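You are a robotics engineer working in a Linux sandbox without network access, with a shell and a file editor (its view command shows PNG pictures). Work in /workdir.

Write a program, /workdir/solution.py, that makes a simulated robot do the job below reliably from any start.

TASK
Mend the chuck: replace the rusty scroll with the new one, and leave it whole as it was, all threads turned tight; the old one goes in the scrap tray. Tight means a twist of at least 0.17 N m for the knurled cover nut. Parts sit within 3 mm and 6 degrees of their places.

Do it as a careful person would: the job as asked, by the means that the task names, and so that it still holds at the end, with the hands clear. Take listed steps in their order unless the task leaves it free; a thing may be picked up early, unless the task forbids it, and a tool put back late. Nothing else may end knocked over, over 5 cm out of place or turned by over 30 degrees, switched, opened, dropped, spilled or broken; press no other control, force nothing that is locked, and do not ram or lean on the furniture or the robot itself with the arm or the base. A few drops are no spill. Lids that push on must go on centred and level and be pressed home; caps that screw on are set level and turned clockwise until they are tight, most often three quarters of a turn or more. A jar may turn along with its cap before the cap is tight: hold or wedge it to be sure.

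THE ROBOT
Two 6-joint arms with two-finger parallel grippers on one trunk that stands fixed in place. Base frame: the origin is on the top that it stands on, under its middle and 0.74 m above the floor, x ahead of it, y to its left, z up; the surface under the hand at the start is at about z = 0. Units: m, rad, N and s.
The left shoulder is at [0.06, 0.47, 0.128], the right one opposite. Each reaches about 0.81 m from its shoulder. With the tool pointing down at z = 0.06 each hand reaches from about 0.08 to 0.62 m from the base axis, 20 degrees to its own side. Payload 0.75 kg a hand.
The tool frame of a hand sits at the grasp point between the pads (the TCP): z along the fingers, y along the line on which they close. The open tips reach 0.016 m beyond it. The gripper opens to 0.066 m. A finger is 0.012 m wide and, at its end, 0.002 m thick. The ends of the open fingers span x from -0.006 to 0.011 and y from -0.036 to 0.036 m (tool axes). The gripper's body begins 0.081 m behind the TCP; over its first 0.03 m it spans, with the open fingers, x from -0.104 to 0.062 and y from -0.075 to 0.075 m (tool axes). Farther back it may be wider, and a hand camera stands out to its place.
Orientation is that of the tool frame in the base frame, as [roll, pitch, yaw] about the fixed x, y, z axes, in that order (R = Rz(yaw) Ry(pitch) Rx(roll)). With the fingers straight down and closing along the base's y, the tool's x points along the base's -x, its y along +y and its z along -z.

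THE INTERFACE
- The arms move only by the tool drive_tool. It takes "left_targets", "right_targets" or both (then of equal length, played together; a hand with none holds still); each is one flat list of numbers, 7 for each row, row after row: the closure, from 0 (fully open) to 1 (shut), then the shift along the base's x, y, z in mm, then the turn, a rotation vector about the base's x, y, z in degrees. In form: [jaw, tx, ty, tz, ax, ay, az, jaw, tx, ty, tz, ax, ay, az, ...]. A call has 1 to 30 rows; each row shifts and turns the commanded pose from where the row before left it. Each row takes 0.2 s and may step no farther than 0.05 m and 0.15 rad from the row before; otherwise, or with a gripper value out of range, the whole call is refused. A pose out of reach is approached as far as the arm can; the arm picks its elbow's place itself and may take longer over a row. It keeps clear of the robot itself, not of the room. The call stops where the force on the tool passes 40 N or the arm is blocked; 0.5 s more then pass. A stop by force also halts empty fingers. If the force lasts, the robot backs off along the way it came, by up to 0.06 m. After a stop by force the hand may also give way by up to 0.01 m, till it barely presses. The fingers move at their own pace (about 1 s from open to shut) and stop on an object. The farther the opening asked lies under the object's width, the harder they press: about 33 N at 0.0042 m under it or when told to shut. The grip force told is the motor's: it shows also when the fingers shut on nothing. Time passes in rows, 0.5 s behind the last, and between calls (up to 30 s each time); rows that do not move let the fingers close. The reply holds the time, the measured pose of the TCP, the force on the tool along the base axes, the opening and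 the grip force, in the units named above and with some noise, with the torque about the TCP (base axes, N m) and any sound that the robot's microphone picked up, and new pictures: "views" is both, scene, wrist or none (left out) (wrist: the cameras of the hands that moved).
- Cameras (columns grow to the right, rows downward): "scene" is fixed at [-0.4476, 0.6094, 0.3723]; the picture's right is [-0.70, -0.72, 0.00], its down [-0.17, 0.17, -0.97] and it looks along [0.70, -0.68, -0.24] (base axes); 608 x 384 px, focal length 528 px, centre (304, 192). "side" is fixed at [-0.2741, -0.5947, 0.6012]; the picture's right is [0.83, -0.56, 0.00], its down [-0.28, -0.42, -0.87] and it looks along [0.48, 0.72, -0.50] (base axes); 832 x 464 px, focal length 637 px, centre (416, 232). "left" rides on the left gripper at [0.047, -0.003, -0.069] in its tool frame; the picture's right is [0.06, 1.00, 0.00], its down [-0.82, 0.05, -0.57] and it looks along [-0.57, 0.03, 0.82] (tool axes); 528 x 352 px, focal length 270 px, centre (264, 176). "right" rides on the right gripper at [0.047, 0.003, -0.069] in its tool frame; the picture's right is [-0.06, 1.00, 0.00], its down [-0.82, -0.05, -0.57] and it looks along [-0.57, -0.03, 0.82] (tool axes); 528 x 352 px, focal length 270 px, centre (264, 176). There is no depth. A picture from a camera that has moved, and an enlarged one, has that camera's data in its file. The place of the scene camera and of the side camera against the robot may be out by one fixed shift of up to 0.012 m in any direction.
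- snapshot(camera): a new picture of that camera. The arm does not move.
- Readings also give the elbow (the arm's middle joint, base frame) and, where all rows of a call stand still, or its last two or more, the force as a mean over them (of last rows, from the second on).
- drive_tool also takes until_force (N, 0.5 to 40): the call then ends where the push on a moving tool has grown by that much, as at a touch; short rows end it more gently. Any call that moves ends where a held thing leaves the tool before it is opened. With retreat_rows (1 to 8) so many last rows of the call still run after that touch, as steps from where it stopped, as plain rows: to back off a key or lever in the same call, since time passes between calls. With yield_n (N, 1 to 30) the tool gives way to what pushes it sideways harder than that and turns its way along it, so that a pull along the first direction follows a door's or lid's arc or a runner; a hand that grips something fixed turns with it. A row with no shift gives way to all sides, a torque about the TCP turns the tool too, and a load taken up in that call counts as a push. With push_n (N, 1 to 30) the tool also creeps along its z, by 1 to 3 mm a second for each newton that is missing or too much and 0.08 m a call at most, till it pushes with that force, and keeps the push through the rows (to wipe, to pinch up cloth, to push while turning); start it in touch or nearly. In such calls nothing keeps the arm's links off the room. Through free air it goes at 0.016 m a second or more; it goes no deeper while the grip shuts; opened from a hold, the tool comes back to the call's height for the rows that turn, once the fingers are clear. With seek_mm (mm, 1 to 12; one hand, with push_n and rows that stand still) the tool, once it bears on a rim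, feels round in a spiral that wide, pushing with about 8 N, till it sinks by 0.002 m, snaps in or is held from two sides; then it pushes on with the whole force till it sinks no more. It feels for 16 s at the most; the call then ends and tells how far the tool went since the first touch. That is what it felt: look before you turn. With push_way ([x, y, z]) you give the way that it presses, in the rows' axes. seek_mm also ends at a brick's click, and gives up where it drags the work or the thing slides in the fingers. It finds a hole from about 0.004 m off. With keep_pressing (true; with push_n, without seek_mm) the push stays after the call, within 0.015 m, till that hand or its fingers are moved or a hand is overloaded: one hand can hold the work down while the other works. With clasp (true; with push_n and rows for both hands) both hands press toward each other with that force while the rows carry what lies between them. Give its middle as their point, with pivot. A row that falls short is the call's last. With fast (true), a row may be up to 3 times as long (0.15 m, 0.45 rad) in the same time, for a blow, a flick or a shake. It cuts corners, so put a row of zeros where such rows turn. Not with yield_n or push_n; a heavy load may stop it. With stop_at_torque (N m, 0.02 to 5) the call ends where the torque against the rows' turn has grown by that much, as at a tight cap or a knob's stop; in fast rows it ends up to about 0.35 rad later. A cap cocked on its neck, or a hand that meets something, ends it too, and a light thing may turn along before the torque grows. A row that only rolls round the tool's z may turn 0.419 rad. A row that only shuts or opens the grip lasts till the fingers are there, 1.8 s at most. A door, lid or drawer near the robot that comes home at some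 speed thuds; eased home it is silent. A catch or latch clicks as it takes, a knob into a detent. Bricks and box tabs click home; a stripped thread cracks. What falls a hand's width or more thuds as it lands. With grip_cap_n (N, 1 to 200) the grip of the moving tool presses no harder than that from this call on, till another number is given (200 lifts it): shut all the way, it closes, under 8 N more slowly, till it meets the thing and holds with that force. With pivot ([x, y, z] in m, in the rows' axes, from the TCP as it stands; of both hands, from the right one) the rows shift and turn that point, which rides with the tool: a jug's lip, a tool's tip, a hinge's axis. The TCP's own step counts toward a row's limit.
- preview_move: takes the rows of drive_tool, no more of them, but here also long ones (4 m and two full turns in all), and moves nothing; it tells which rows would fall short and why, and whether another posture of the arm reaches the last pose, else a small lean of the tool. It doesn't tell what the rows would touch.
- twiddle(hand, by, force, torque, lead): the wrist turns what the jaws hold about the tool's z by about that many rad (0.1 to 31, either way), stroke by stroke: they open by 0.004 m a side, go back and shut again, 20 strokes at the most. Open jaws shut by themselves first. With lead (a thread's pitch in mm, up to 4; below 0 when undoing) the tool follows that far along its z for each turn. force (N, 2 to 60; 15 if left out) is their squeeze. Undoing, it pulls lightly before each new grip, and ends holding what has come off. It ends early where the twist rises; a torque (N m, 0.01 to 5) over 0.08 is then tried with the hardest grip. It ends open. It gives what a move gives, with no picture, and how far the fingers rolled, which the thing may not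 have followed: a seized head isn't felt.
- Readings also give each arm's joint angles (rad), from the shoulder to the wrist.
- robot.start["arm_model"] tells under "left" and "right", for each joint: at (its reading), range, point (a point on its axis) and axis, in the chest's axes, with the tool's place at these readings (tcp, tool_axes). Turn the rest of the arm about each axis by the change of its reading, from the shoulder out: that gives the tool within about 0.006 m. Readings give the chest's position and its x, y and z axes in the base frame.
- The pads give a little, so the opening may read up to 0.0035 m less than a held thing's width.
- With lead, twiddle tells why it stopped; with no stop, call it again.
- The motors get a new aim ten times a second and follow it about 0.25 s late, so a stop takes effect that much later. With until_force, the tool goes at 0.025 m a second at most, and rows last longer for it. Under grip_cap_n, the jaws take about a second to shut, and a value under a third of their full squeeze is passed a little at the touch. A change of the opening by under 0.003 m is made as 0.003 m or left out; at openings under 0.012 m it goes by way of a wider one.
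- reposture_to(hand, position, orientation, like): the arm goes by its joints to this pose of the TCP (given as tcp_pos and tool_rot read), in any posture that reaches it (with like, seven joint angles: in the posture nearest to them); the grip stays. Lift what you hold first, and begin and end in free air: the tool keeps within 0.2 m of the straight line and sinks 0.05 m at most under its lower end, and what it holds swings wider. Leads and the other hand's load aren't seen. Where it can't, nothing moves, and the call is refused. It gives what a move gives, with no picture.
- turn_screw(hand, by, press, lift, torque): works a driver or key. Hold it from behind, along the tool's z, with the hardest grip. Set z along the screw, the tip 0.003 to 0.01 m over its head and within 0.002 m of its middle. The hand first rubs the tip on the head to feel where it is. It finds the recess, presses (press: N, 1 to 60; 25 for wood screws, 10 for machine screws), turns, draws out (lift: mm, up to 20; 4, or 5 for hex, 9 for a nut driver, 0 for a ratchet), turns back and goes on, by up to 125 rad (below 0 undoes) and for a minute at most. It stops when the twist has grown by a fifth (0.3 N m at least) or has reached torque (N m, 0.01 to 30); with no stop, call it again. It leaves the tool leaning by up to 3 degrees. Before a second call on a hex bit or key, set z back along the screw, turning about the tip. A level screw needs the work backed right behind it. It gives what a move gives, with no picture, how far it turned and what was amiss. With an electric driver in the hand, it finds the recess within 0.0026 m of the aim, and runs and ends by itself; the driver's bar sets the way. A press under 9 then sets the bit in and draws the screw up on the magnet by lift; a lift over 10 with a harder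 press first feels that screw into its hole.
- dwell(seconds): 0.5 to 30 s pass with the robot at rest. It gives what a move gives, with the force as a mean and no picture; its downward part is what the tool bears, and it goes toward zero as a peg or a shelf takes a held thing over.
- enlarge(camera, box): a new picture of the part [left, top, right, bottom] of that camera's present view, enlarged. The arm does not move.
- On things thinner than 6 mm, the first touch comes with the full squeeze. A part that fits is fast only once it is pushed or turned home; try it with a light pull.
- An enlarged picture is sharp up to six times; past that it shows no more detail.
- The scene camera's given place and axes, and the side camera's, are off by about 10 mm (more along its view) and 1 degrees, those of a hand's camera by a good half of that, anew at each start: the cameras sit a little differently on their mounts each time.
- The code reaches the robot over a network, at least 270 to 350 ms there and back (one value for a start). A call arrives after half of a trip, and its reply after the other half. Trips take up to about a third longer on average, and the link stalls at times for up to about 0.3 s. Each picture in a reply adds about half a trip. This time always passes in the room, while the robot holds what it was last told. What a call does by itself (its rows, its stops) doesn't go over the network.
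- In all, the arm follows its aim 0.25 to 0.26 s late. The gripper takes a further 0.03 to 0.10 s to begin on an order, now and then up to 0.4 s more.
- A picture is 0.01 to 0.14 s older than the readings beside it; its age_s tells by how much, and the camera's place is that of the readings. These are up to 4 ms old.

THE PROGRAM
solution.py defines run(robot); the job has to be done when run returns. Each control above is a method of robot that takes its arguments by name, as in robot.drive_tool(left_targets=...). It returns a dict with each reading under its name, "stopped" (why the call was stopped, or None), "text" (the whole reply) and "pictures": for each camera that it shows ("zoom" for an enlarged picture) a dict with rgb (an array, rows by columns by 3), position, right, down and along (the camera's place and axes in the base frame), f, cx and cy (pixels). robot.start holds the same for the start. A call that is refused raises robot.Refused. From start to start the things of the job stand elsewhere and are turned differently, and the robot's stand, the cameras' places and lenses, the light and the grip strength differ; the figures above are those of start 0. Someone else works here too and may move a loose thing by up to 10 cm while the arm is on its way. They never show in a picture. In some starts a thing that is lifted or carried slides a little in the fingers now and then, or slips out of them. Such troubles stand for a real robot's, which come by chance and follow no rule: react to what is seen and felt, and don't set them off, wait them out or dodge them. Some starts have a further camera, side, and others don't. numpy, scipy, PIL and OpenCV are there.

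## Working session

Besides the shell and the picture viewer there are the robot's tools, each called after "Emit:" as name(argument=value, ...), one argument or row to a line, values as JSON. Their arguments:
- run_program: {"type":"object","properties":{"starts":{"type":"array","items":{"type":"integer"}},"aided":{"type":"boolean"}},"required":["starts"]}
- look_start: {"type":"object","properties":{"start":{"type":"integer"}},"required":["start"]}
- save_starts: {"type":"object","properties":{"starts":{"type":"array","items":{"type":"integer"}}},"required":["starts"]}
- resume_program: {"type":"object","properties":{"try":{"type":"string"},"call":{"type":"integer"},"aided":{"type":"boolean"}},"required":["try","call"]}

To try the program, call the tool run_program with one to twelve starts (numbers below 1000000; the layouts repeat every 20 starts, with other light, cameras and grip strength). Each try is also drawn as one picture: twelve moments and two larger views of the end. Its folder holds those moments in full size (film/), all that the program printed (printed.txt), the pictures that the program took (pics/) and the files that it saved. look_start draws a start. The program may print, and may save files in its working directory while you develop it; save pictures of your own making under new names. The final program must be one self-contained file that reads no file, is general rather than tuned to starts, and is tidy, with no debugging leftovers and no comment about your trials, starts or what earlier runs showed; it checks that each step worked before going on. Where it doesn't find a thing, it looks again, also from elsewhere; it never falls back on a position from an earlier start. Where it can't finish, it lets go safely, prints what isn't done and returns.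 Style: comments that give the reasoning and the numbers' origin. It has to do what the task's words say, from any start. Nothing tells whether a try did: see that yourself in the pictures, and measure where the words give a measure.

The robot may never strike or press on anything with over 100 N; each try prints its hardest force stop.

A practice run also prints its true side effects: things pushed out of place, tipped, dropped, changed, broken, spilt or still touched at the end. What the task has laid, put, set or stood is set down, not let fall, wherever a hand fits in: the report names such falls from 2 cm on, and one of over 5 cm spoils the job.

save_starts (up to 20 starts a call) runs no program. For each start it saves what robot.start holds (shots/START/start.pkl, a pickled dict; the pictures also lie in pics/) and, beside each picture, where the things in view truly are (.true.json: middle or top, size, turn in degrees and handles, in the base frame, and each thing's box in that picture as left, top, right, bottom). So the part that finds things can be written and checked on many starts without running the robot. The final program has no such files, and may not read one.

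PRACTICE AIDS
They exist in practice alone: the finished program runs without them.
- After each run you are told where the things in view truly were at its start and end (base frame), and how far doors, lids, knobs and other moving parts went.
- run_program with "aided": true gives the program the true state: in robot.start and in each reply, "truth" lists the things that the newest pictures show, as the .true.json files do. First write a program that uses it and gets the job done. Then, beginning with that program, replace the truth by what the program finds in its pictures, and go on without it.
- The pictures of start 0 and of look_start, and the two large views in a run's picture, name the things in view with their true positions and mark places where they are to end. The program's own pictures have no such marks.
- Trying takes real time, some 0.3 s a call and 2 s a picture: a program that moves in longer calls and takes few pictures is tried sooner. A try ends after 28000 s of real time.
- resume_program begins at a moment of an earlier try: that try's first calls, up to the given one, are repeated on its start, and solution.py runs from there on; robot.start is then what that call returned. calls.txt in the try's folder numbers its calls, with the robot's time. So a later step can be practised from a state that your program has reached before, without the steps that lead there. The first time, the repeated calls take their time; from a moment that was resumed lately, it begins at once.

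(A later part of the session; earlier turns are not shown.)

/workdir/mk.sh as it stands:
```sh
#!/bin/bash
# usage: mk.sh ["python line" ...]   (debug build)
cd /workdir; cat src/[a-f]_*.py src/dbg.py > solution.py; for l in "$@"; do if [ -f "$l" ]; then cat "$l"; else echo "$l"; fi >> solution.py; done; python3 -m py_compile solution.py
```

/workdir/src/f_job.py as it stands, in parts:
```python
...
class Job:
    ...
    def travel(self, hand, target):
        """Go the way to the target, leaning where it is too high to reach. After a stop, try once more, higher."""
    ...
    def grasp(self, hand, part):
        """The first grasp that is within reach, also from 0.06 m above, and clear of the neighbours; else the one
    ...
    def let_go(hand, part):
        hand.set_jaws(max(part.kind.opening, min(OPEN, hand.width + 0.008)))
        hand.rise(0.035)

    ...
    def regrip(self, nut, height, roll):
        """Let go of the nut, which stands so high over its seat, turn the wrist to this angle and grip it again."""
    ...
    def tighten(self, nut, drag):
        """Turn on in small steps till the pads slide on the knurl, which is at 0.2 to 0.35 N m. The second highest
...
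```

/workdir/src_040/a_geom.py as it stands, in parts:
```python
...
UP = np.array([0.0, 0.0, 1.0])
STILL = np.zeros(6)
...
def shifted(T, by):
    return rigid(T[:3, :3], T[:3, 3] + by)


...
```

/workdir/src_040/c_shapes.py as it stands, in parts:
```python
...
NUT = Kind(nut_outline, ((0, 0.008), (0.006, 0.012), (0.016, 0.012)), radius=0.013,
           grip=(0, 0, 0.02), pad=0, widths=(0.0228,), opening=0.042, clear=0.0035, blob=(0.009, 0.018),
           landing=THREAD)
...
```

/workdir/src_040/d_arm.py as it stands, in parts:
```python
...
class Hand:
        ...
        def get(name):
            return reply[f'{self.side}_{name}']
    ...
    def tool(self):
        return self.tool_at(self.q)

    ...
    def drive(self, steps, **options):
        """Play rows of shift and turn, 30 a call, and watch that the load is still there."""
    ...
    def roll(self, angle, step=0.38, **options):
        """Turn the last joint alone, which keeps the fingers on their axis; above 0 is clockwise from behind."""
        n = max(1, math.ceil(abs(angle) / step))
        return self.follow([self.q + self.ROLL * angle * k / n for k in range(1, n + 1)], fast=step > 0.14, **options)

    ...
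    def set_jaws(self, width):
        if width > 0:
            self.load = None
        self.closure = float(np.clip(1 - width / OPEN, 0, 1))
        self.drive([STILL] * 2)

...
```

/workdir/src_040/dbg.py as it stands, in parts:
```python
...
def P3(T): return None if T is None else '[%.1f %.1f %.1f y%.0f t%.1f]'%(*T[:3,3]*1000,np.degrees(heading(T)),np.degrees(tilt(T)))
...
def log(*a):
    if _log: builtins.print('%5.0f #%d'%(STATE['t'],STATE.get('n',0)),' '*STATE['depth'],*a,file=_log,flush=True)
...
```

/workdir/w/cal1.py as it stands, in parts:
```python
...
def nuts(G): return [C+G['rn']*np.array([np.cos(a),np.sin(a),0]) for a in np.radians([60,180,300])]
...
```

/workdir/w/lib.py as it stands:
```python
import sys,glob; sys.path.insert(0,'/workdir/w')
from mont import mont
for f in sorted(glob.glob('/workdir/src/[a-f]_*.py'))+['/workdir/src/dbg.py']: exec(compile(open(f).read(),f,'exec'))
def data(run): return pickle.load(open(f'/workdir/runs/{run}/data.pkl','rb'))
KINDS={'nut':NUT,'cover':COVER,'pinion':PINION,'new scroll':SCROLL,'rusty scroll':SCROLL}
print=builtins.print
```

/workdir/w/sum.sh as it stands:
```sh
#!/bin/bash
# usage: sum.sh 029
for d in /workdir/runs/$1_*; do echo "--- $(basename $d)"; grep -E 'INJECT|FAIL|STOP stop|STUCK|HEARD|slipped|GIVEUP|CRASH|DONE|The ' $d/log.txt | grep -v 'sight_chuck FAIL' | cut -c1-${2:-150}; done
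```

View /workdir/w/f217.png

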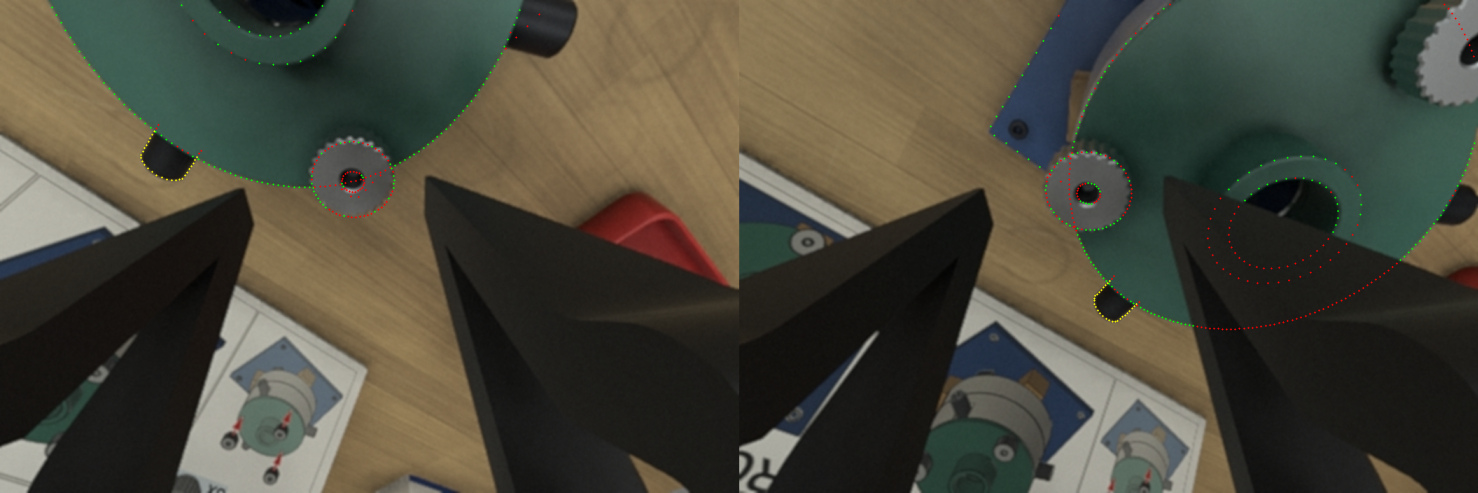

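```bash
cd /workdir; cat > w/x_break.py <<'E'
# practice only: breakaway torque of a nut as found and as left
def breakaway(job,nut,tag):
    h=job.right; h.set_jaws(NUT.opening); job.travel(h,shifted(job.grasp(h,nut),UP*0.04))
    if not job.regrip(nut,0,0): return log('BREAK no grip')
    out=[]
    for i in range(16):
        q=h.q[5]; h.drive([np.r_[0,0,0,h.tool[:3,2]*-0.012]]*1+[STILL]); out.append('%d/%.0f'%(round(h.torque[2]*100),(h.q[5]-q)*1000))
    h.roll(-0.3,step=0.05); log('BREAK',tag,' '.join(out),'free %.2f'%h.torque[2])
_steps=Job.steps
def steps(job):
    s=_steps(job)
    def before(): breakaway(job,job.nuts[0],'found'); job.let_go(job.right,job.nuts[0])
    def after():
        for nut in job.nuts:
            breakaway(job,nut,'left'); job.right.roll(0.5,step=0.1,stop_at_torque=0.12); job.tighten(nut,0.1); job.let_go(job.right,nut)
    return s[:2]+[('break found',before)]+s[2:]+[('break left',after)]
Job.steps=steps
E
./mk.sh w/x_break.py
```

```text
(no output)
```

Emit:
run_program(
  starts=[304,305,306,307,308,309,310,311,312,314,315,317],
  aided=true,
)

```text
start 304: the program ran to its end; ended at 2227 s after 1433 calls; force stops 0; side effects: none; picture: runs/042_start304/film.png
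truly, at the start (base frame, m): new scroll middle [0.233, -0.188, 0.016], turned 141.0 degrees; green back cover middle [0.17, -0.05, 0.1], turned -90.0 degrees; bevel pinion middle [0.226, -0.05, 0.077], turned 89.0 degrees; bevel pinion middle [0.142, -0.001, 0.077], turned -150.0 degrees; bevel pinion middle [0.142, -0.099, 0.077], turned 151.0 degrees; knurled cover nut middle [0.198, -0.098, 0.1], turned -90.0 degrees; knurled cover nut middle [0.198, -0.002, 0.1], turned -90.0 degrees; knurled cover nut middle [0.114, -0.05, 0.1], turned -90.0 degrees; scrap top [0.2, 0.23, 0.004], turned -90.0 degrees; leaflet middle [0.459, -0.068, 0.133], turned -80.0 degrees; scrap tray middle [0.2, 0.23, 0.016], turned -90.0 degrees
truly, at the end (base frame, m): new scroll middle [0.17, -0.05, 0.071], turned -162.0 degrees; green back cover middle [0.17, -0.05, 0.1], turned -90.0 degrees; bevel pinion middle [0.227, -0.049, 0.077], turned 90.0 degrees; bevel pinion middle [0.142, 0.0, 0.077], turned -151.0 degrees; bevel pinion middle [0.142, -0.099, 0.077], turned 150.0 degrees; knurled cover nut middle [0.198, -0.098, 0.1], turned -93.0 degrees; knurled cover nut middle [0.198, -0.002, 0.1], turned -179.0 degrees; knurled cover nut middle [0.114, -0.05, 0.1], turned -62.0 degrees; rusty scroll middle [0.206, 0.234, 0.02], turned -69.0 degrees; scrap top [0.2, 0.23, 0.004], turned -90.0 degrees; scrap tray middle [0.2, 0.23, 0.016], turned -90.0 degrees; box of nitrile gloves middle [0.53, 0.43, 0.033], turned -85.0 degrees; leaflet middle [0.459, -0.068, 0.133], turned -80.0 degrees; penetrating oil can middle [0.55, -0.61, 0.081], turned -90.0 degrees
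The second nut slipped out of the fingers; looking for it.
DONE 1877s real, 50 cpu

start 305: the program ran to its end; ended at 2141 s after 1373 calls; force stops 0; side effects: none; picture: runs/042_start305/film.png
truly, at the start (base frame, m): new scroll middle [0.256, -0.43, 0.016], turned -180.0 degrees; green back cover middle [0.17, -0.1, 0.1], turned -90.0 degrees; bevel pinion middle [0.226, -0.1, 0.077], turned 89.0 degrees; bevel pinion middle [0.142, -0.051, 0.077], turned -150.0 degrees; bevel pinion middle [0.142, -0.149, 0.077], turned 151.0 degrees; knurled cover nut middle [0.198, -0.148, 0.1], turned -90.0 degrees; knurled cover nut middle [0.198, -0.052, 0.1], turned -90.0 degrees; knurled cover nut middle [0.114, -0.1, 0.1], turned -90.0 degrees; scrap top [0.2, 0.18, 0.004], turned -90.0 degrees; box of nitrile gloves middle [0.53, 0.38, 0.033], turned -85.0 degrees; leaflet middle [0.449, -0.125, 0.133], turned -87.0 degrees; lid middle [0.55, -0.66, 0.153], turned -90.0 degrees; penetrating oil can middle [0.55, -0.66, 0.081], turned -90.0 degrees; scrap tray middle [0.2, 0.18, 0.016], turned -90.0 degrees
truly, at the end (base frame, m): new scroll middle [0.17, -0.1, 0.071], turned -141.0 degrees; green back cover middle [0.171, -0.1, 0.1], turned -90.0 degrees; bevel pinion middle [0.227, -0.099, 0.077], turned 90.0 degrees; bevel pinion middle [0.142, -0.05, 0.077], turned -151.0 degrees; bevel pinion middle [0.142, -0.149, 0.077], turned 150.0 degrees; knurled cover nut middle [0.198, -0.148, 0.1], turned -146.0 degrees; knurled cover nut middle [0.198, -0.052, 0.1], turned -113.0 degrees; knurled cover nut middle [0.114, -0.1, 0.1], turned 105.0 degrees; rusty scroll middle [0.204, 0.181, 0.02], turned -73.0 degrees; scrap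 top [0.201, 0.179, 0.004], turned -90.0 degrees; scrap tray middle [0.201, 0.179, 0.016], turned -90.0 degrees; leaflet middle [0.449, -0.125, 0.133], turned -87.0 degrees; box of nitrile gloves middle [0.53, 0.38, 0.033], turned -85.0 degrees; lid middle [0.55, -0.66, 0.153], turned -90.0 degrees
DONE 1774s real, 50 cpu

start 306: the program ran to its end; ended at 2198 s after 1364 calls; force stops 0; side effects: none; picture: runs/042_start306/film.png
truly, at the start (base frame, m): new scroll middle [0.197, -0.258, 0.016], turned -77.0 degrees; green back cover middle [0.17, -0.05, 0.1], turned -90.0 degrees; bevel pinion middle [0.226, -0.05, 0.077], turned 89.0 degrees; bevel pinion middle [0.142, -0.001, 0.077], turned -150.0 degrees; bevel pinion middle [0.142, -0.099, 0.077], turned 151.0 degrees; knurled cover nut middle [0.198, -0.098, 0.1], turned -90.0 degrees; knurled cover nut middle [0.198, -0.002, 0.1], turned -90.0 degrees; knurled cover nut middle [0.114, -0.05, 0.1], turned -90.0 degrees; scrap top [0.2, 0.23, 0.004], turned -90.0 degrees; leaflet middle [0.457, -0.157, 0.133], turned -109.0 degrees; scrap tray middle [0.2, 0.23, 0.016], turned -90.0 degrees
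truly, at the end (base frame, m): new scroll middle [0.17, -0.051, 0.071], turned -39.0 degrees; green back cover middle [0.17, -0.05, 0.1], turned -90.0 degrees; bevel pinion middle [0.227, -0.05, 0.077], turned 90.0 degrees; bevel pinion middle [0.142, 0.0, 0.077], turned 30.0 degrees; bevel pinion middle [0.142, -0.1, 0.077], turned -30.0 degrees; knurled cover nut middle [0.198, -0.098, 0.1], turned 81.0 degrees; knurled cover nut middle [0.198, -0.002, 0.1], turned 174.0 degrees; knurled cover nut middle [0.114, -0.05, 0.1], turned -81.0 degrees; rusty scroll middle [0.207, 0.234, 0.02], turned -74.0 degrees; scrap top [0.2, 0.23, 0.004], turned -90.0 degrees; scrap tray middle [0.2, 0.23, 0.016], turned -90.0 degrees; box of nitrile gloves middle [0.53, 0.43, 0.033], turned -85.0 degrees; leaflet middle [0.457, -0.157, 0.133], turned -109.0 degrees; lid middle [0.55, -0.61, 0.153], turned -90.0 degrees; penetrating oil can middle [0.55, -0.61, 0.081], turned -90.0 degrees
DONE 1781s real, 53 cpu

start 307: the program ran to its end; ended at 2178 s after 1343 calls; force stops 0; side effects: none; picture: runs/042_start307/film.png
truly, at the start (base frame, m): new scroll middle [0.142, -0.202, 0.016], turned 15.0 degrees; green back cover middle [0.17, 0.0, 0.1], turned -90.0 degrees; bevel pinion middle [0.226, 0.0, 0.077], turned 89.0 degrees; bevel pinion middle [0.142, 0.049, 0.077], turned -150.0 degrees; bevel pinion middle [0.142, -0.049, 0.077], turned 151.0 degrees; knurled cover nut middle [0.198, -0.048, 0.1], turned -90.0 degrees; knurled cover nut middle [0.198, 0.048, 0.1], turned -90.0 degrees; knurled cover nut middle [0.114, 0.0, 0.1], turned -90.0 degrees; scrap top [0.2, 0.28, 0.004], turned -90.0 degrees; leaflet middle [0.42, -0.051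, 0.133], turned -93.0 degrees; scrap tray middle [0.2, 0.28, 0.016], turned -90.0 degrees
truly, at the end (base frame, m): new scroll middle [0.17, 0.0, 0.071], turned 60.0 degrees; green back cover middle [0.169, 0.0, 0.1], turned -90.0 degrees; bevel pinion middle [0.224, 0.001, 0.077], turned 90.0 degrees; bevel pinion middle [0.142, 0.05, 0.077], turned -150.0 degrees; bevel pinion middle [0.141, -0.049, 0.077], turned 150.0 degrees; knurled cover nut middle [0.198, -0.048, 0.1], turned 137.0 degrees; knurled cover nut middle [0.198, 0.048, 0.1], turned -120.0 degrees; knurled cover nut middle [0.114, 0.0, 0.1], turned 142.0 degrees; rusty scroll middle [0.207, 0.284, 0.02], turned -68.0 degrees; scrap top [0.2, 0.28, 0.004], turned -90.0 degrees; scrap tray middle [0.2, 0.28, 0.016], turned -90.0 degrees; lid middle [0.55, -0.56, 0.153], turned -90.0 degrees; box of nitrile gloves middle [0.53, 0.48, 0.033], turned -85.0 degrees; penetrating oil can middle [0.55, -0.56, 0.081], turned -90.0 degrees; leaflet middle [0.42, -0.051, 0.133], turned -93.0 degrees
DONE 1771s real, 53 cpu

start 308: the program ran to its end; ended at 2141 s after 1370 calls; force stops 0; side effects: none; picture: runs/042_start308/film.png
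truly, at the start (base frame, m): new scroll middle [0.258, -0.315, 0.016], turned -37.0 degrees; green back cover middle [0.17, -0.05, 0.1], turned -90.0 degrees; bevel pinion middle [0.226, -0.05, 0.077], turned 89.0 degrees; bevel pinion middle [0.142, -0.001, 0.077], turned -150.0 degrees; bevel pinion middle [0.142, -0.099, 0.077], turned 151.0 degrees; knurled cover nut middle [0.198, -0.098, 0.1], turned -90.0 degrees; knurled cover nut middle [0.198, -0.002, 0.1], turned -90.0 degrees; knurled cover nut middle [0.114, -0.05, 0.1], turned -90.0 degrees; scrap top [0.2, 0.23, 0.004], turned -90.0 degrees; leaflet middle [0.46, 0.001, 0.133], turned -82.0 degrees; scrap tray middle [0.2, 0.23, 0.016], turned -90.0 degrees; lid middle [0.55, -0.61, 0.153], turned -90.0 degrees; box of nitrile gloves middle [0.53, 0.43, 0.033], turned -85.0 degrees
truly, at the end (base frame, m): new scroll middle [0.17, -0.05, 0.071], turned 21.0 degrees; green back cover middle [0.17, -0.049, 0.1], turned -90.0 degrees; bevel pinion middle [0.227, -0.049, 0.077], turned 90.0 degrees; bevel pinion middle [0.142, 0.0, 0.077], turned -150.0 degrees; bevel pinion middle [0.141, -0.099, 0.077], turned -30.0 degrees; knurled cover nut middle [0.198, -0.098, 0.1], turned -107.0 degrees; knurled cover nut middle [0.198, -0.002, 0.1], turned -159.0 degrees; knurled cover nut middle [0.114, -0.05, 0.1], turned -86.0 degrees; rusty scroll middle [0.207, 0.23, 0.02], turned -68.0 degrees; scrap top [0.2, 0.23, 0.004], turned -90.0 degrees; scrap tray middle [0.2, 0.23, 0.016], turned -90.0 degrees; box of nitrile gloves middle [0.53, 0.43, 0.033], turned -85.0 degrees; lid middle [0.55, -0.61, 0.153], turned -90.0 degrees
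DONE 1726s real, 50 cpu

start 309: the program ran to its end; ended at 2345 s after 1456 calls; force stops 0; side effects: none; picture: runs/042_start309/film.png
truly, at the start (base frame, m): new scroll middle [0.18, -0.218, 0.016], turned -102.0 degrees; green back cover middle [0.17, 0.0, 0.1], turned -90.0 degrees; bevel pinion middle [0.226, 0.0, 0.077], turned 89.0 degrees; bevel pinion middle [0.142, 0.049, 0.077], turned -150.0 degrees; bevel pinion middle [0.142, -0.049, 0.077], turned 151.0 degrees; knurled cover nut middle [0.198, -0.048, 0.1], turned -90.0 degrees; knurled cover nut middle [0.198, 0.048, 0.1], turned -90.0 degrees; knurled cover nut middle [0.114, 0.0, 0.1], turned -90.0 degrees; scrap top [0.2, 0.28, 0.004], turned -90.0 degrees; leaflet middle [0.447, 0.054, 0.133], turned -79.0 degrees; scrap tray middle [0.2, 0.28, 0.016], turned -90.0 degrees
truly, at the end (base frame, m): new scroll middle [0.17, 0.0, 0.071], turned -68.0 degrees; green back cover middle [0.17, 0.0, 0.1], turned -89.0 degrees; bevel pinion middle [0.227, 0.001, 0.077], turned -90.0 degrees; bevel pinion middle [0.142, 0.05, 0.077], turned -150.0 degrees; bevel pinion middle [0.142, -0.049, 0.077], turned 150.0 degrees; knurled cover nut middle [0.198, -0.048, 0.1], turned -96.0 degrees; knurled cover nut middle [0.198, 0.048, 0.1], turned -92.0 degrees; knurled cover nut middle [0.114, 0.0, 0.1], turned -111.0 degrees; rusty scroll middle [0.203, 0.279, 0.02], turned -64.0 degrees; scrap top [0.2, 0.28, 0.004], turned -90.0 degrees; scrap tray middle [0.2, 0.28, 0.016], turned -90.0 degrees; lid middle [0.55, -0.56, 0.153], turned -90.0 degrees; box of nitrile gloves middle [0.53, 0.48, 0.033], turned -85.0 degrees; penetrating oil can middle [0.55, -0.56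, 0.081], turned -90.0 degrees
DONE 1902s real, 50 cpu

start 310: the program ran to its end; ended at 2433 s after 1580 calls; force stops 0; side effects: none; picture: runs/042_start310/film.png
truly, at the start (base frame, m): new scroll middle [0.214, -0.189, 0.016], turned 118.0 degrees; green back cover middle [0.17, 0.0, 0.1], turned -90.0 degrees; bevel pinion middle [0.142, 0.049, 0.077], turned -150.0 degrees; bevel pinion middle [0.142, -0.049, 0.077], turned 151.0 degrees; knurled cover nut middle [0.198, -0.048, 0.1], turned -90.0 degrees; knurled cover nut middle [0.198, 0.048, 0.1], turned -90.0 degrees; knurled cover nut middle [0.114, 0.0, 0.1], turned -90.0 degrees; scrap top [0.2, 0.28, 0.004], turned -90.0 degrees; leaflet middle [0.472, 0.084, 0.133], turned -102.0 degrees; scrap tray middle [0.2, 0.28, 0.016], turned -90.0 degrees
truly, at the end (base frame, m): new scroll middle [0.17, 0.0, 0.071], turned 173.0 degrees; green back cover middle [0.169, 0.0, 0.1], turned -90.0 degrees; bevel pinion middle [0.143, 0.047, 0.077], turned -150.0 degrees; bevel pinion middle [0.142, -0.049, 0.077], turned 150.0 degrees; knurled cover nut middle [0.198, -0.048, 0.1], turned 76.0 degrees; knurled cover nut middle [0.198, 0.048, 0.1], turned 42.0 degrees; knurled cover nut middle [0.115, 0.0, 0.1], turned -81.0 degrees; rusty scroll middle [0.205, 0.283, 0.02], turned -64.0 degrees; scrap top [0.2, 0.28, 0.004], turned -90.0 degrees; scrap tray middle [0.2, 0.28, 0.016], turned -90.0 degrees; lid middle [0.55, -0.56, 0.153], turned -90.0 degrees; box of nitrile gloves middle [0.53, 0.48, 0.033], turned -85.0 degrees; penetrating oil can middle [0.55, -0.56, 0.081], turned -90.0 degrees; leaflet middle [0.472, 0.084, 0.133], turned -102.0 degrees
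DONE 2084s real, 55 cpu

start 311: the program ran to its end; ended at 2416 s after 1457 calls; force stops 0; side effects: none; picture: runs/042_start311/film.png
truly, at the start (base frame, m): new scroll middle [0.098, -0.245, 0.016], turned -179.0 degrees; green back cover middle [0.17, 0.0, 0.1], turned -90.0 degrees; bevel pinion middle [0.226, 0.0, 0.077], turned 89.0 degrees; bevel pinion middle [0.142, 0.049, 0.077], turned -150.0 degrees; bevel pinion middle [0.142, -0.049, 0.077], turned 151.0 degrees; knurled cover nut middle [0.198, -0.048, 0.1], turned -90.0 degrees; knurled cover nut middle [0.198, 0.048, 0.1], turned -90.0 degrees; knurled cover nut middle [0.114, 0.0, 0.1], turned -90.0 degrees; scrap top [0.2, 0.28, 0.004], turned -90.0 degrees; leaflet middle [0.431, -0.058, 0.133], turned -73.0 degrees; scrap tray middle [0.2, 0.28, 0.016], turned -90.0 degrees
truly, at the end (base frame, m): new scroll middle [0.17, 0.0, 0.071], turned 37.0 degrees; green back cover middle [0.169, -0.001, 0.1], turned -90.0 degrees; bevel pinion middle [0.227, 0.0, 0.077], turned 90.0 degrees; bevel pinion middle [0.142, 0.049, 0.077], turned -151.0 degrees; bevel pinion middle [0.142, -0.049, 0.077], turned 150.0 degrees; knurled cover nut middle [0.198, -0.048, 0.1], turned 55.0 degrees; knurled cover nut middle [0.198, 0.048, 0.1], turned -92.0 degrees; knurled cover nut middle [0.115, 0.0, 0.1], turned -81.0 degrees; rusty scroll middle [0.205, 0.282, 0.02], turned -64.0 degrees; scrap top [0.2, 0.28, 0.004], turned -90.0 degrees; scrap tray middle [0.2, 0.28, 0.016], turned -90.0 degrees; lid middle [0.55, -0.56, 0.153], turned -90.0 degrees; box of nitrile gloves middle [0.53, 0.48, 0.033], turned -85.0 degrees; penetrating oil can middle [0.55, -0.56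, 0.081], turned -90.0 degrees; leaflet middle [0.435, -0.058, 0.133], turned -74.0 degrees
The third nut slipped out of the fingers; looking for it.
DONE 1977s real, 62 cpu

start 312: the program ran to its end; ended at 2469 s after 1524 calls; force stops 0; side effects: none; picture: runs/042_start312/film.png
truly, at the start (base frame, m): new scroll middle [0.16, -0.34, 0.016], turned 170.0 degrees; green back cover middle [0.12, -0.1, 0.1], turned -90.0 degrees; bevel pinion middle [0.176, -0.1, 0.077], turned 89.0 degrees; bevel pinion middle [0.092, -0.051, 0.077], turned -150.0 degrees; bevel pinion middle [0.092, -0.149, 0.077], turned 151.0 degrees; knurled cover nut middle [0.148, -0.148, 0.1], turned -90.0 degrees; knurled cover nut middle [0.148, -0.052, 0.1], turned -90.0 degrees; knurled cover nut middle [0.064, -0.1, 0.1], turned -90.0 degrees; scrap top [0.15, 0.18, 0.004], turned -90.0 degrees; box of nitrile gloves middle [0.48, 0.38, 0.033], turned -85.0 degrees; lid middle [0.5, -0.66, 0.153], turned -90.0 degrees; leaflet middle [0.351, -0.187, 0.133], turned -96.0 degrees; penetrating oil can middle [0.5, -0.66, 0.081], turned -90.0 degrees
truly, at the end (base frame, m): new scroll middle [0.12, -0.1, 0.071], turned -164.0 degrees; green back cover middle [0.119, -0.1, 0.1], turned -90.0 degrees; bevel pinion middle [0.177, -0.1, 0.077], turned 90.0 degrees; bevel pinion middle [0.091, -0.051, 0.077], turned -150.0 degrees; bevel pinion middle [0.091, -0.149, 0.077], turned 150.0 degrees; knurled cover nut middle [0.148, -0.148, 0.1], turned 115.0 degrees; knurled cover nut middle [0.148, -0.052, 0.1], turned 154.0 degrees; knurled cover nut middle [0.064, -0.1, 0.1], turned 54.0 degrees; rusty scroll middle [0.159, 0.224, 0.02], turned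 -35.0 degrees; scrap top [0.153, 0.221, 0.004], turned -90.0 degrees; leaflet middle [0.351, -0.187, 0.133], turned -96.0 degrees; box of nitrile gloves middle [0.48, 0.38, 0.033], turned -85.0 degrees; scrap tray middle [0.153, 0.221, 0.016], turned -90.0 degrees; lid middle [0.5, -0.66, 0.153], turned -90.0 degrees; penetrating oil can middle [0.5, -0.66, 0.081], turned -90.0 degrees
The first nut slipped out of the fingers; looking for it.
The new scroll slipped out of the fingers; looking for it.
The first nut slipped out of the fingers; looking for it.
DONE 2091s real, 73 cpu

start 314: the program ran to its end; ended at 2161 s after 1383 calls; force stops 0; side effects: none; picture: runs/042_start314/film.png
truly, at the start (base frame, m): new scroll middle [0.091, -0.283, 0.016], turned -45.0 degrees; green back cover middle [0.17, 0.0, 0.1], turned -90.0 degrees; bevel pinion middle [0.226, 0.0, 0.077], turned 89.0 degrees; bevel pinion middle [0.142, 0.049, 0.077], turned -150.0 degrees; bevel pinion middle [0.142, -0.049, 0.077], turned 151.0 degrees; knurled cover nut middle [0.198, -0.048, 0.1], turned -90.0 degrees; knurled cover nut middle [0.198, 0.048, 0.1], turned -90.0 degrees; knurled cover nut middle [0.114, 0.0, 0.1], turned -90.0 degrees; scrap top [0.2, 0.28, 0.004], turned -90.0 degrees; leaflet middle [0.418, -0.1, 0.133], turned -82.0 degrees; scrap tray middle [0.2, 0.28, 0.016], turned -90.0 degrees
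truly, at the end (base frame, m): new scroll middle [0.17, 0.0, 0.071], turned -86.0 degrees; green back cover middle [0.17, 0.0, 0.1], turned -90.0 degrees; bevel pinion middle [0.227, 0.0, 0.077], turned 90.0 degrees; bevel pinion middle [0.141, 0.049, 0.077], turned 31.0 degrees; bevel pinion middle [0.142, -0.049, 0.077], turned 150.0 degrees; knurled cover nut middle [0.198, -0.048, 0.1], turned 174.0 degrees; knurled cover nut middle [0.198, 0.048, 0.1], turned -80.0 degrees; knurled cover nut middle [0.114, 0.0, 0.1], turned -82.0 degrees; rusty scroll middle [0.208, 0.285, 0.02], turned -69.0 degrees; scrap top [0.2, 0.28, 0.004], turned -90.0 degrees; scrap tray middle [0.2, 0.28, 0.016], turned -90.0 degrees; box of nitrile gloves middle [0.53, 0.48, 0.033], turned -85.0 degrees; lid middle [0.55, -0.56, 0.153], turned -90.0 degrees; leaflet middle [0.418, -0.1, 0.133], turned -82.0 degrees; penetrating oil can middle [0.55, -0.56, 0.081], turned -90.0 degrees
DONE 1807s real, 52 cpu

start 315: the program ran to its end; ended at 2218 s after 1332 calls; force stops 0; side effects: none; picture: runs/042_start315/film.png
truly, at the start (base frame, m): new scroll middle [0.244, -0.27, 0.016], turned 144.0 degrees; green back cover middle [0.17, -0.1, 0.1], turned -90.0 degrees; bevel pinion middle [0.226, -0.1, 0.077], turned 89.0 degrees; bevel pinion middle [0.142, -0.051, 0.077], turned -150.0 degrees; bevel pinion middle [0.142, -0.149, 0.077], turned 151.0 degrees; knurled cover nut middle [0.198, -0.148, 0.1], turned -90.0 degrees; knurled cover nut middle [0.198, -0.052, 0.1], turned -90.0 degrees; knurled cover nut middle [0.114, -0.1, 0.1], turned -90.0 degrees; scrap top [0.2, 0.18, 0.004], turned -90.0 degrees; box of nitrile gloves middle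 [0.53, 0.38, 0.033], turned -85.0 degrees; lid middle [0.55, -0.66, 0.153], turned -90.0 degrees; penetrating oil can middle [0.55, -0.66, 0.081], turned -90.0 degrees; leaflet middle [0.434, -0.15, 0.133], turned -89.0 degrees; scrap tray middle [0.2, 0.18, 0.016], turned -90.0 degrees
truly, at the end (base frame, m): new scroll middle [0.17, -0.1, 0.071], turned -149.0 degrees; green back cover middle [0.171, -0.1, 0.1], turned -90.0 degrees; bevel pinion middle [0.227, -0.1, 0.077], turned 91.0 degrees; bevel pinion middle [0.142, -0.05, 0.077], turned -150.0 degrees; bevel pinion middle [0.142, -0.148, 0.077], turned -30.0 degrees; knurled cover nut middle [0.198, -0.148, 0.1], turned 173.0 degrees; knurled cover nut middle [0.198, -0.052, 0.1], turned 172.0 degrees; knurled cover nut middle [0.114, -0.1, 0.1], turned 54.0 degrees; rusty scroll middle [0.207, 0.181, 0.02], turned -76.0 degrees; scrap top [0.2, 0.179, 0.004], turned -90.0 degrees; leaflet middle [0.434, -0.15, 0.133], turned -89.0 degrees; scrap tray middle [0.2, 0.179, 0.016], turned -90.0 degrees; box of nitrile gloves middle [0.53, 0.38, 0.033], turned -85.0 degrees; lid middle [0.55, -0.66, 0.153], turned -90.0 degrees
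DONE 1847s real, 48 cpu

start 317: the program ran to its end; ended at 2209 s after 1373 calls; force stops 0; side effects: none; picture: runs/042_start317/film.png
truly, at the start (base frame, m): new scroll middle [0.094, -0.259, 0.016], turned 82.0 degrees; green back cover middle [0.17, -0.1, 0.1], turned -90.0 degrees; bevel pinion middle [0.226, -0.1, 0.077], turned 89.0 degrees; bevel pinion middle [0.142, -0.051, 0.077], turned -150.0 degrees; bevel pinion middle [0.142, -0.149, 0.077], turned 151.0 degrees; knurled cover nut middle [0.198, -0.148, 0.1], turned -90.0 degrees; knurled cover nut middle [0.198, -0.052, 0.1], turned -90.0 degrees; knurled cover nut middle [0.115, -0.1, 0.1], turned -90.0 degrees; scrap top [0.2, 0.18, 0.004], turned -90.0 degrees; box of nitrile gloves middle [0.53, 0.38, 0.033], turned -85.0 degrees; lid middle [0.55, -0.66, 0.153], turned -90.0 degrees; penetrating oil can middle [0.55, -0.66, 0.081], turned -90.0 degrees; leaflet middle [0.447, -0.114, 0.133], turned -93.0 degrees; scrap tray middle [0.2, 0.18, 0.016], turned -90.0 degrees
truly, at the end (base frame, m): new scroll middle [0.17, -0.1, 0.071], turned 75.0 degrees; green back cover middle [0.171, -0.099, 0.1], turned -90.0 degrees; bevel pinion middle [0.227, -0.1, 0.077], turned 91.0 degrees; bevel pinion middle [0.142, -0.051, 0.077], turned -150.0 degrees; bevel pinion middle [0.142, -0.149, 0.077], turned -30.0 degrees; knurled cover nut middle [0.198, -0.148, 0.1], turned -102.0 degrees; knurled cover nut middle [0.198, -0.052, 0.1], turned -92.0 degrees; knurled cover nut middle [0.115, -0.1, 0.1], turned 106.0 degrees; rusty scroll middle [0.207, 0.181, 0.02], turned -73.0 degrees; scrap top [0.2, 0.179, 0.004], turned -90.0 degrees; scrap tray middle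 [0.2, 0.179, 0.016], turned -90.0 degrees; leaflet middle [0.447, -0.114, 0.133], turned -93.0 degrees; box of nitrile gloves middle [0.53, 0.38, 0.033], turned -85.0 degrees; lid middle [0.55, -0.66, 0.153], turned -90.0 degrees
DONE 1798s real, 49 cpu
```

```bash
cd /workdir; w/sum.sh 042 150; grep -h BREAK runs/042_start30[4-8]/log.txt | cut -c12-170
```

```text
--- 042_start304
 1588 #1004    STOP stopped in row 12 (right hand): the held thing left the tool; the commanded pose is now the measured one
 1588 #1004  The second nut slipped out of the fingers; looking for it.
 2226 #1433  DONE 1877s real, 50 cpu
--- 042_start305
 2141 #1373  DONE 1774s real, 50 cpu
--- 042_start306
 2198 #1364  DONE 1781s real, 53 cpu
--- 042_start307
 2178 #1343  DONE 1771s real, 53 cpu
--- 042_start308
 2141 #1370  DONE 1726s real, 50 cpu
--- 042_start309
  251 #130     descend FAIL e[-1.  -0.6 -4.1 -0.5  0.2 -0. ] F[ 4.3 10.4  0.8]
 2345 #1456  DONE 1902s real, 50 cpu
--- 042_start310
  284 #154     descend FAIL e[ 1.2 -3.  -4.5 -1.  -0.1  0.1] F[ 0.2  3.2 -2.5]
 1257 #777  enter FAIL
 1286 #804  enter FAIL
 1312 #827  enter FAIL
 2433 #1580  DONE 2084s real, 55 cpu
--- 042_start311
  778 #423   HEARD thud
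  778 #423   STOP stopped in row 17 (right hand): the held thing left the tool; the commanded pose is now the measured one
  778 #423  The third nut slipped out of the fingers; looking for it.
  786 #428   inspect third nut FAIL pic25 s0.46/74 [200.8 -76.1 0.0 y-112 t0.0] true [ 267 -123    8] y114 t0 d
 2416 #1457  DONE 1977s real, 62 cpu
--- 042_start312
  363 #194  The first nut slipped out of the fingers; looking for it.
 1072 #610    descend FAIL e[ 2.  -4.1 14.2 -1.3 -0.3  0.4] F[ 1.9  6.7 21.5]
 1073 #611   set_down FAIL
 1118 #640  put_in_tray FAIL
 1198 #692  The new scroll slipped out of the fingers; looking for it.
 1554 #945    STOP stopped in row 13 (right hand): the held thing left the tool; the commanded pose is now the measured one
 1554 #945  The first nut slipped out of the fingers; looking for it.
 1563 #950   inspect first nut FAIL pic76 s0.42/104 [153.2 -197.0 0.0 y-13 t0.0] true [ 175 -199   12] y104 t90 d
 1590 #963   descend FAIL e[ 0.3  0.5  3.6  0.4 -0.   0. ] F[ 1.1 -3.  16.3]
 1590 #963  pick FAIL w0.0412 g0
 2469 #1524  DONE 2091s real, 73 cpu
--- 042_start314
 2161 #1383  DONE 1807s real, 52 cpu
--- 042_start315
 2217 #1332  DONE 1847s real, 48 cpu
--- 042_start317
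 2209 #1373  DONE 1798s real, 49 cpu
BREAK found -14/-7 -19/-14 -12/-10 -16/-15 -10/-12 -14/-4 -14/-16 -13/-19 -11/-5 -11/-21 -14/-5 -16/-16 -12/-5 -10/-19 -15/-5 -13/-19 free -0.06
  BREAK left -24/-5 -28/-7 -33/-9 -32/-17 -35/-8 -32/-11 -37/-9 -34/-15 -28/-9 -32/-17 -33/-14 -34/-8 -35/-10 -32/-22 -25/-5 -30/-12 free -0.32
  BREAK left -10/0 -32/-17 -30/-10 -32/-8 -38/-12 -30/-12 -27/-14 -21/-14 -20/-11 -20/-14 -22/-11 -22/-11 -16/-14 -22/-10 -24/-10 -30/-14 free -0.07
  BREAK left -25/-2 -23/-12 -23/-12 -26/-12 -24/-12 -21/-14 -22/-10 -21/-16 -25/-8 -31/-7 -31/-15 -24/-7 -32/-16 -38/-7 -24/-20 -25/-6 free -0.16
BREAK found -8/-1 -17/-10 -13/-19 -14/-2 -19/-11 -21/-17 -15/-18 -17/-3 -14/-12 -18/-10 -9/-19 -12/-11 -13/-19 -13/-3 -12/-15 -9/-15 free -0.10
  BREAK left -3/0 -16/-10 -21/-11 -21/-12 -7/-15 -19/-17 -19/-3 -29/-8 -27/-18 -28/-10 -29/-8 -15/-24 -34/-9 -31/-8 -33/-16 -31/-9 free -0.20
  BREAK left -33/-4 -28/-5 -31/-12 -18/-19 -22/-18 -18/-8 -20/-10 -23/-13 -17/-14 -15/-10 -20/-13 -17/-11 -17/-12 -14/-17 -19/-7 -20/-17 free -0.12
  BREAK left -26/-2 -38/-15 -23/-6 -41/-7 -39/-19 -30/-18 -20/-5 -25/-16 -31/-7 -31/-25 -29/-10 -27/-17 -26/-11 -26/-10 -27/-11 -26/-21 free -0.14
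BREAK found -17/-4 -17/-9 -10/-16 -18/-14 -12/-8 -12/-18 -15/-9 -15/-10 -16/-13 -16/-11 -12/-16 -9/-9 -11/-19 -10/-11 -17/-11 -12/-5 free -0.10
  BREAK left -30/-2 -36/-10 -37/-12 -36/-12 -34/-13 -37/-12 -34/-14 -24/-6 -30/-11 -23/-14 -30/-18 -37/-12 -28/-14 -25/-9 -23/-19 -21/-7 free -0.06
  BREAK left -6/-0 -23/-16 -20/-5 -23/-13 -29/-17 -26/-5 -25/-18 -33/-6 -21/-20 -26/-9 -32/-14 -25/-10 -30/-9 -33/-16 -28/-11 -35/-13 free -0.12
  BREAK left -14/0 -25/-7 -31/-12 -29/-14 -31/-12 -30/-14 -28/-11 -28/-12 -29/-20 -28/-5 -30/-12 -25/-20 -18/-3 -31/-18 -28/-13 -28/-18 free -0.15
BREAK found -12/-8 -15/-11 -12/-17 -18/-7 -19/-18 -14/-7 -15/-12 -12/-17 -12/-7 -13/-18 -13/-8 -13/-12 -13/-11 -13/-18 -12/-8 -10/-14 free -0.11
  BREAK left -20/-1 -36/-8 -33/-11 -33/-10 -35/-14 -36/-10 -34/-18 -36/-8 -31/-7 -30/-20 -26/-9 -32/-7 -24/-21 -40/-7 -37/-12 -33/-17 free -0.26
  BREAK left -19/-0 -28/-6 -26/-21 -27/-11 -25/-15 -34/-6 -40/-8 -32/-15 -32/-9 -31/-14 -30/-21 -30/-7 -25/-10 -28/-18 -26/-7 -25/-15 free -0.13
  BREAK left -27/-11 -23/-4 -28/-10 -27/-15 -27/-14 -28/-15 -20/-5 -21/-20 -26/-5 -24/-14 -27/-15 -16/-20 -22/-6 -24/-10 -23/-15 -17/-14 free -0.16
BREAK found -12/-9 -12/-14 -11/-10 -13/-13 -12/-11 -14/-9 -12/-19 -15/-5 -11/-13 -15/-13 -12/-13 -13/-9 -10/-14 -13/-14 -14/-12 -12/-10 free -0.08
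  BREAK left -31/-3 -26/-5 -34/-14 -32/-11 -30/-13 -28/-11 -40/-12 -37/-13 -32/-12 -30/-10 -40/-8 -33/-21 -31/-7 -30/-12 -30/-12 -25/-12 free -0.11
  BREAK left -10/-1 -37/-6 -34/-14 -34/-12 -28/-17 -23/-6 -29/-8 -35/-12 -29/-12 -28/-11 -21/-15 -27/-9 -20/-19 -20/-5 -21/-12 -20/-14 free -0.13
  BREAK left -14/-0 -32/-12 -20/-5 -20/-16 -30/-6 -31/-21 -29/-13 -23/-6 -34/-9 -30/-22 -16/-4 -34/-14 -31/-7 -32/-19 -29/-16 -17/-4 free -0.19
```

```bash
cd /workdir; echo 307; sed -n '/== 12 /,/== 13 /p' runs/042_start307/log.txt | cut -c1-170;  grep -E 'seated (second|third) pinion|seated cover' runs/042_start307/log.txt | cut -c1-150; echo 310; sed -n '/== 13 /,/== 14 /p' runs/042_start310/log.txt | cut -c1-170; echo 311; sed -n '/== 5 /,/== 7 /p' runs/042_start311/log.txt | grep -v stroke | cut -c1-170
```

```text
307
 1092 #649  == 12 fit the first pinion cp call 649
 1100 #652   inspect first pinion ok pic46 s0.93/90 [32.2 -218.9 5.0 y-149 t3.1] true [  35 -219    9] y130 t93 d[-0.6 -2.2 -4.2]
 1113 #664    measure_held pic47 s0.72/54 rel [-15.8   0.2  10. ] 0.1 [33.5 -220.4 29.6 y-149 t3.3] true [  35 -221   32] y129 t93
 1122 #667   measure_held pic48 s0.68/50 rel [-14.4   0.1   8.1] -5.9 [216.4 9.2 119.1 y-177 t5.9] true [228  -1 117] y90 t90
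 1140 #683   touch e[0.8 0.6 0.2] F[1.1 0.8 2.5]
 1143 #686   touch e F[-0.4  1.7 10.1]
 1143 #686  enter ok
 1150 #691  release strain [-3. 11.  0. -8. -3. -0.] relax [0.1 0.  0.1] open [-0.1  0.2 -0.9]
 1150 #692  seated first pinion ok pic49 s0.67/90 d[ 1.6 -1.7 -0.4] true [224   1  77] y90 t90
 1150 #692  == 13 fit the second pinion cp call 692
 1215 #730  seated second pinion ok pic53 s0.68/90 d[-0.4  1.1 -1.7] true [142  50  77] y-150 t90
 1271 #768  seated third pinion ok pic57 s0.60/90 d[ 1.2 -0.6 -1.6] true [141 -49  77] y150 t90
 1330 #811  seated cover ok pic61 s0.75/170 d[-0.3  0.7  0. ] true [169   0 100] y-90 t0
310
 1186 #730  == 13 fit the second pinion cp call 730
 1198 #734   inspect second pinion ok pic50 s0.97/90 [186.2 -288.6 7.4 y-86 t3.1] true [ 174 -290    9] y-165 t93 d[ 2.3 -1.3 -1.8]
 1217 #751    measure_held pic51 s0.75/56 rel [-11.7  -0.3   9.6] -0.6 [186.4 -286.8 31.8 y-86 t2.8] true [ 175 -289   32] y-166 t93
 1231 #754   measure_held pic52 s0.68/57 rel [-11.8  -0.1   9.6] -0.6 [157.9 52.0 115.3 y-61 t1.3] true [140  50 116] y-147 t91
 1255 #776   touch e[ 0.2 -0.2  4.7] F[ 1.3  4.9 10.9]
 1257 #777  enter FAIL
 1258 #779   measure_held pic53 s0.70/57 rel [-11.8  -0.2   9.5] -0.6 [160.5 52.6 130.0 y-61 t0.2] true [143  50 130] y-152 t90
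 1284 #803   touch e[0.2 0.2 4.8] F[ 1.3  5.7 12.2]
 1286 #804  enter FAIL
 1288 #806   measure_held pic54 s0.73/56 rel [-11.8  -0.1   9.5] -0.7 [159.3 51.3 126.2 y-61 t0.2] true [142  49 126] y-150 t90
 1310 #826   touch e[-0.1 -0.3  4.9] F[ 1.5  6.  11.3]
 1312 #827  enter FAIL
 1312 #827  free_spot [216.0 -160.0 9.2 y6 t3.0]
 1322 #830   measure_held pic55 s0.84/56 rel [-11.8  -0.1   9.6] -0.8 [215.2 -157.5 36.7 y6 t2.5] true [ 201 -160   37] y-74 t93
 1331 #838   touch e[ 0.7  0.4 -0. ] F[ 0.1 -2.7 12.9]
 1338 #843   release strain [ 2.  7.  0.  0. -1. -8.] relax [0.  0.1 0. ] open [-0.6  0.3 -0.2]
 1341 #846   inspect second pinion ok pic56 s0.98/90 [217.5 -159.7 6.7 y6 t3.0] true [ 202 -162    9] y-73 t93 d[ 0.8 -0.2 -2.5]
 1354 #858    measure_held pic57 s0.96/51 rel [-16.9   0.1   9.7] 0.1 [217.1 -160.8 30.9 y5 t2.9] true [ 203 -163   31] y-75 t93
 1365 #861   measure_held pic58 s0.60/52 rel [-16.9   0.2   9.6] -0.0 [158.1 51.7 116.5 y-60 t1.0] true [140  49 117] y-148 t90
 1386 #880   touch e[-0.1 -0.2 -1. ] F[0.4 3.6 1.1]
 1390 #884   touch e F[1.6 3.4 9.9]
 1390 #884  enter ok
 1398 #889  release strain [  4.   0.  -6.   2. -20.  -1.] relax [ 0.  -2.   0.2] open [ 1.1  0.1 -0.3]
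 1398 #890  seated second pinion ok pic59 s0.69/90 d[ 1.6  0.1 -0.9] true [143  47  77] y-150 t90
 1398 #890  == 14 fit the third pinion cp call 890
311
  603 #324  == 5 take off the third nut cp call 324
  772 #422    measure_held pic24 s0.68/76 rel [ 0.5 -0.  17.3] 1.1 [202.4 -41.1 125.1 y-0 t0.7] true [198 -46 132] y19 t1
  772 #422  free_spot [200.0 -144.0 0.0 y50 t0.2]
  778 #423   HEARD thud
  778 #423   STOP stopped in row 17 (right hand): the held thing left the tool; the commanded pose is now the measured one
  778 #423  The third nut slipped out of the fingers; looking for it.
  786 #428   inspect third nut FAIL pic25 s0.46/74 [200.8 -76.1 0.0 y-112 t0.0] true [ 267 -123    8] y114 t0 d
  808 #435   inspect third nut ok pic27 s0.63/165 [309.5 23.5 12.7 y162 t87.3] true [296  22  12] y-108 t90 d[ 1.  -0.2  1. ]
  827 #450    measure_held pic27 s0.63/165 rel [12.8  0.  11.7] -87.1 [309.5 22.7 34.2 y161 t87.5] true [296  22  12] y-108 t90
  827 #450  free_spot [231.4 -148.3 6.1 y150 t51.0]
  833 #451   measure_held pic27 s0.63/165 rel [12.8  0.  11.7] -87.1 [234.2 -146.3 39.1 y149 t51.2] true [ 267 -123    8] y114 t0
  843 #460   touch e[-0.8  1.2  2.1] F[-2.5 -3.5  9.1]
  851 #465   release strain [ 0.  5.  0. -7. -2. -0.] relax [0.1 0.2 0.1] open [0.2 0.3 0.1]
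  851 #465  == 6 take off the cover cp call 465
  876 #483    measure_held pic28 s0.90/150 rel [ 1.8 -0.  21.1] 0.7 [174.5 5.8 124.8 y-0 t0.3] true [169   1 137] y-90 t0
  876 #483  free_spot [240.0 -248.0 0.1 y-37 t0.1]
  884 #485   measure_held pic29 s0.93/150 rel [ 2.2 -0.  25.2] 0.4 [238.9 -245.2 34.9 y-34 t1.1] true [ 235 -250   46] y-123 t1
  894 #494   touch e[0.3 0.6 0.9] F[-3.4 -3.3 18.6]
  902 #499   release strain [ -2.  10.   0.   0. -12.   0.] relax [0. 0. 0.] open [-0.2  0.5  0.1]
  902 #499  == 7 take off the first pinion cp call 499
```

```bash
cd /workdir; python3 - <<'E'
exec(open('/workdir/w/lib.py').read())
D,x=data('042_start311'); last=None
for i,d in enumerate(D):
    t=[t for t in d['truth'] if t['name']=='leaflet']
    if t:
        c=(np.array(t[0]['centre'])*1000).round(1).tolist()+[t[0]['yaw']]
        if c!=last or 23<i<30: print(i,d['t'],d['tag'],c,P3(d['tool']))
        last=c
for n,(name,kw,r) in enumerate(x['calls']):
    if 786<r.get('t',0)<835 and name=='drive_tool': print(n+1,r['t'],len(kw['right_targets'])//7,r['right_tcp_pos'],r['right_tool_rot'],r['right_ft_force'])
pics=[cv2.imdecode(D[i]['pic']['png'],1)[...,::-1] for i in (25,26,27)]
h=x['heights']; b=x['bare']
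im=cv2.applyColorMap((np.clip(h/0.27,0,1)*255).astype(np.uint8),cv2.COLORMAP_JET); im[b&(h<0.003)]=(200,200,200)
im=cv2.resize(im,None,fx=3,fy=3,interpolation=cv2.INTER_NEAREST); cv2.circle(im,(int((0.0235+0.88)/0.004*3),int((0.3095+0.16)/0.004*3)),9,(0,0,0),1)
im=im[::-1,::-1][100:452,200:728]
cv2.imwrite('w/m311.png',np.vstack([np.hstack(pics[:2]),np.hstack([pics[2],im])]))
E
```

```text
0 12.6 sight [431.0, -58.0, 133.0, -73.0] [170.5 -200.1 302.2 y-90 t179.9]
24 772.2 measure_held [431.0, -58.0, 133.0, -73.0] [202.0 -41.5 142.3 y53 t179.6]
25 786.4 inspect [431.0, -58.0, 133.0, -73.0] [201.6 -75.9 105.5 y-69 t165.7]
26 795.3 find [431.0, -58.0, 133.0, -73.0] [230.1 -149.6 302.4 y-69 t179.8]
27 808.5 inspect [431.0, -58.0, 133.0, -73.0] [297.2 26.4 107.1 y-14 t179.7]
28 876.4 measure_held [435.0, -58.0, 133.0, -74.0] [175.4 7.5 145.9 y-121 t179.6]
29 883.5 measure_held [435.0, -58.0, 133.0, -74.0] [240.7 -244.6 60.1 y-157 t179.2]
427 786.4 13 [0.1993, -0.0797, 0.0988] [-3.072, 0.204, -1.15] [2.9, 6.7, -1.2]
429 792.0 2 [0.2, -0.0801, 0.0991] [-3.075, 0.211, -1.159] [1.3, 3.5, -0.7]
430 795.3 12 [0.2333, -0.1499, 0.2975] [-3.082, -0.049, -1.212] [-0.5, 0.2, -3.0]
432 800.0 2 [0.2335, -0.1508, 0.2989] [-3.081, -0.049, -1.213] [-0.6, 0.4, -2.1]
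433 807.2 30 [0.2914, 0.0183, 0.1026] [3.136, -0.068, -0.281] [-3.7, -9.1, -0.5]
434 808.5 2 [0.2948, 0.0275, 0.1021] [3.136, -0.071, -0.232] [-5.1, -12.6, -2.4]
436 811.2 3 [0.2926, 0.0302, 0.0514] [-3.14, -0.077, -0.25] [0.4, 1.0, 2.5]
437 812.3 1 [0.2916, 0.029, 0.0378] [3.136, -0.073, -0.253] [0.7, 0.4, 1.9]
438 813.4 1 [0.2907, 0.0275, 0.031] [3.136, -0.072, -0.263] [1.1, 1.9, 2.5]
439 814.5 1 [0.2911, 0.027, 0.0222] [3.128, -0.072, -0.262] [-2.9, -3.4, 5.4]
440 815.6 1 [0.2915, 0.0277, 0.0185] [3.135, -0.073, -0.249] [0.2, 3.3, 2.2]
441 816.7 1 [0.2919, 0.0277, 0.0169] [3.136, -0.075, -0.248] [0.8, 4.7, 1.4]
442 817.8 1 [0.2926, 0.0267, 0.0172] [3.134, -0.07, -0.253] [-3.2, -5.2, -2.2]
443 818.9 1 [0.293, 0.0263, 0.0185] [3.131, -0.071, -0.253] [-2.0, -3.2, -1.8]
444 820.0 1 [0.2931, 0.0263, 0.0188] [3.131, -0.071, -0.254] [1.9, 3.4, -1.2]
445 821.2 1 [0.2945, 0.0269, 0.0203] [3.142, -0.079, -0.26] [5.9, 12.1, -1.2]
446 822.8 2 [0.2935, 0.0266, 0.0196] [-3.136, -0.077, -0.264] [4.8, 12.0, -0.2]
447 823.9 1 [0.2936, 0.0267, 0.0232] [-3.14, -0.075, -0.263] [1.0, 3.2, -2.9]
448 825.2 1 [0.2948, 0.028, 0.0324] [-3.131, -0.082, -0.269] [3.6, 9.5, -2.3]
449 826.3 1 [0.2939, 0.0267, 0.0377] [-3.133, -0.08, -0.271] [1.1, 2.9, -4.3]
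450 827.4 1 [0.294, 0.0267, 0.041] [-3.135, -0.08, -0.271] [-0.2, 0.8, -3.3]
451 832.9 21 [0.2239, -0.1548, 0.044] [3.124, 0.558, -0.494] [2.6, 5.4, -3.2]
452 834.0 1 [0.2217, -0.1568, 0.0423] [3.119, 0.564, -0.496] [2.6, 2.6, -0.1]
```

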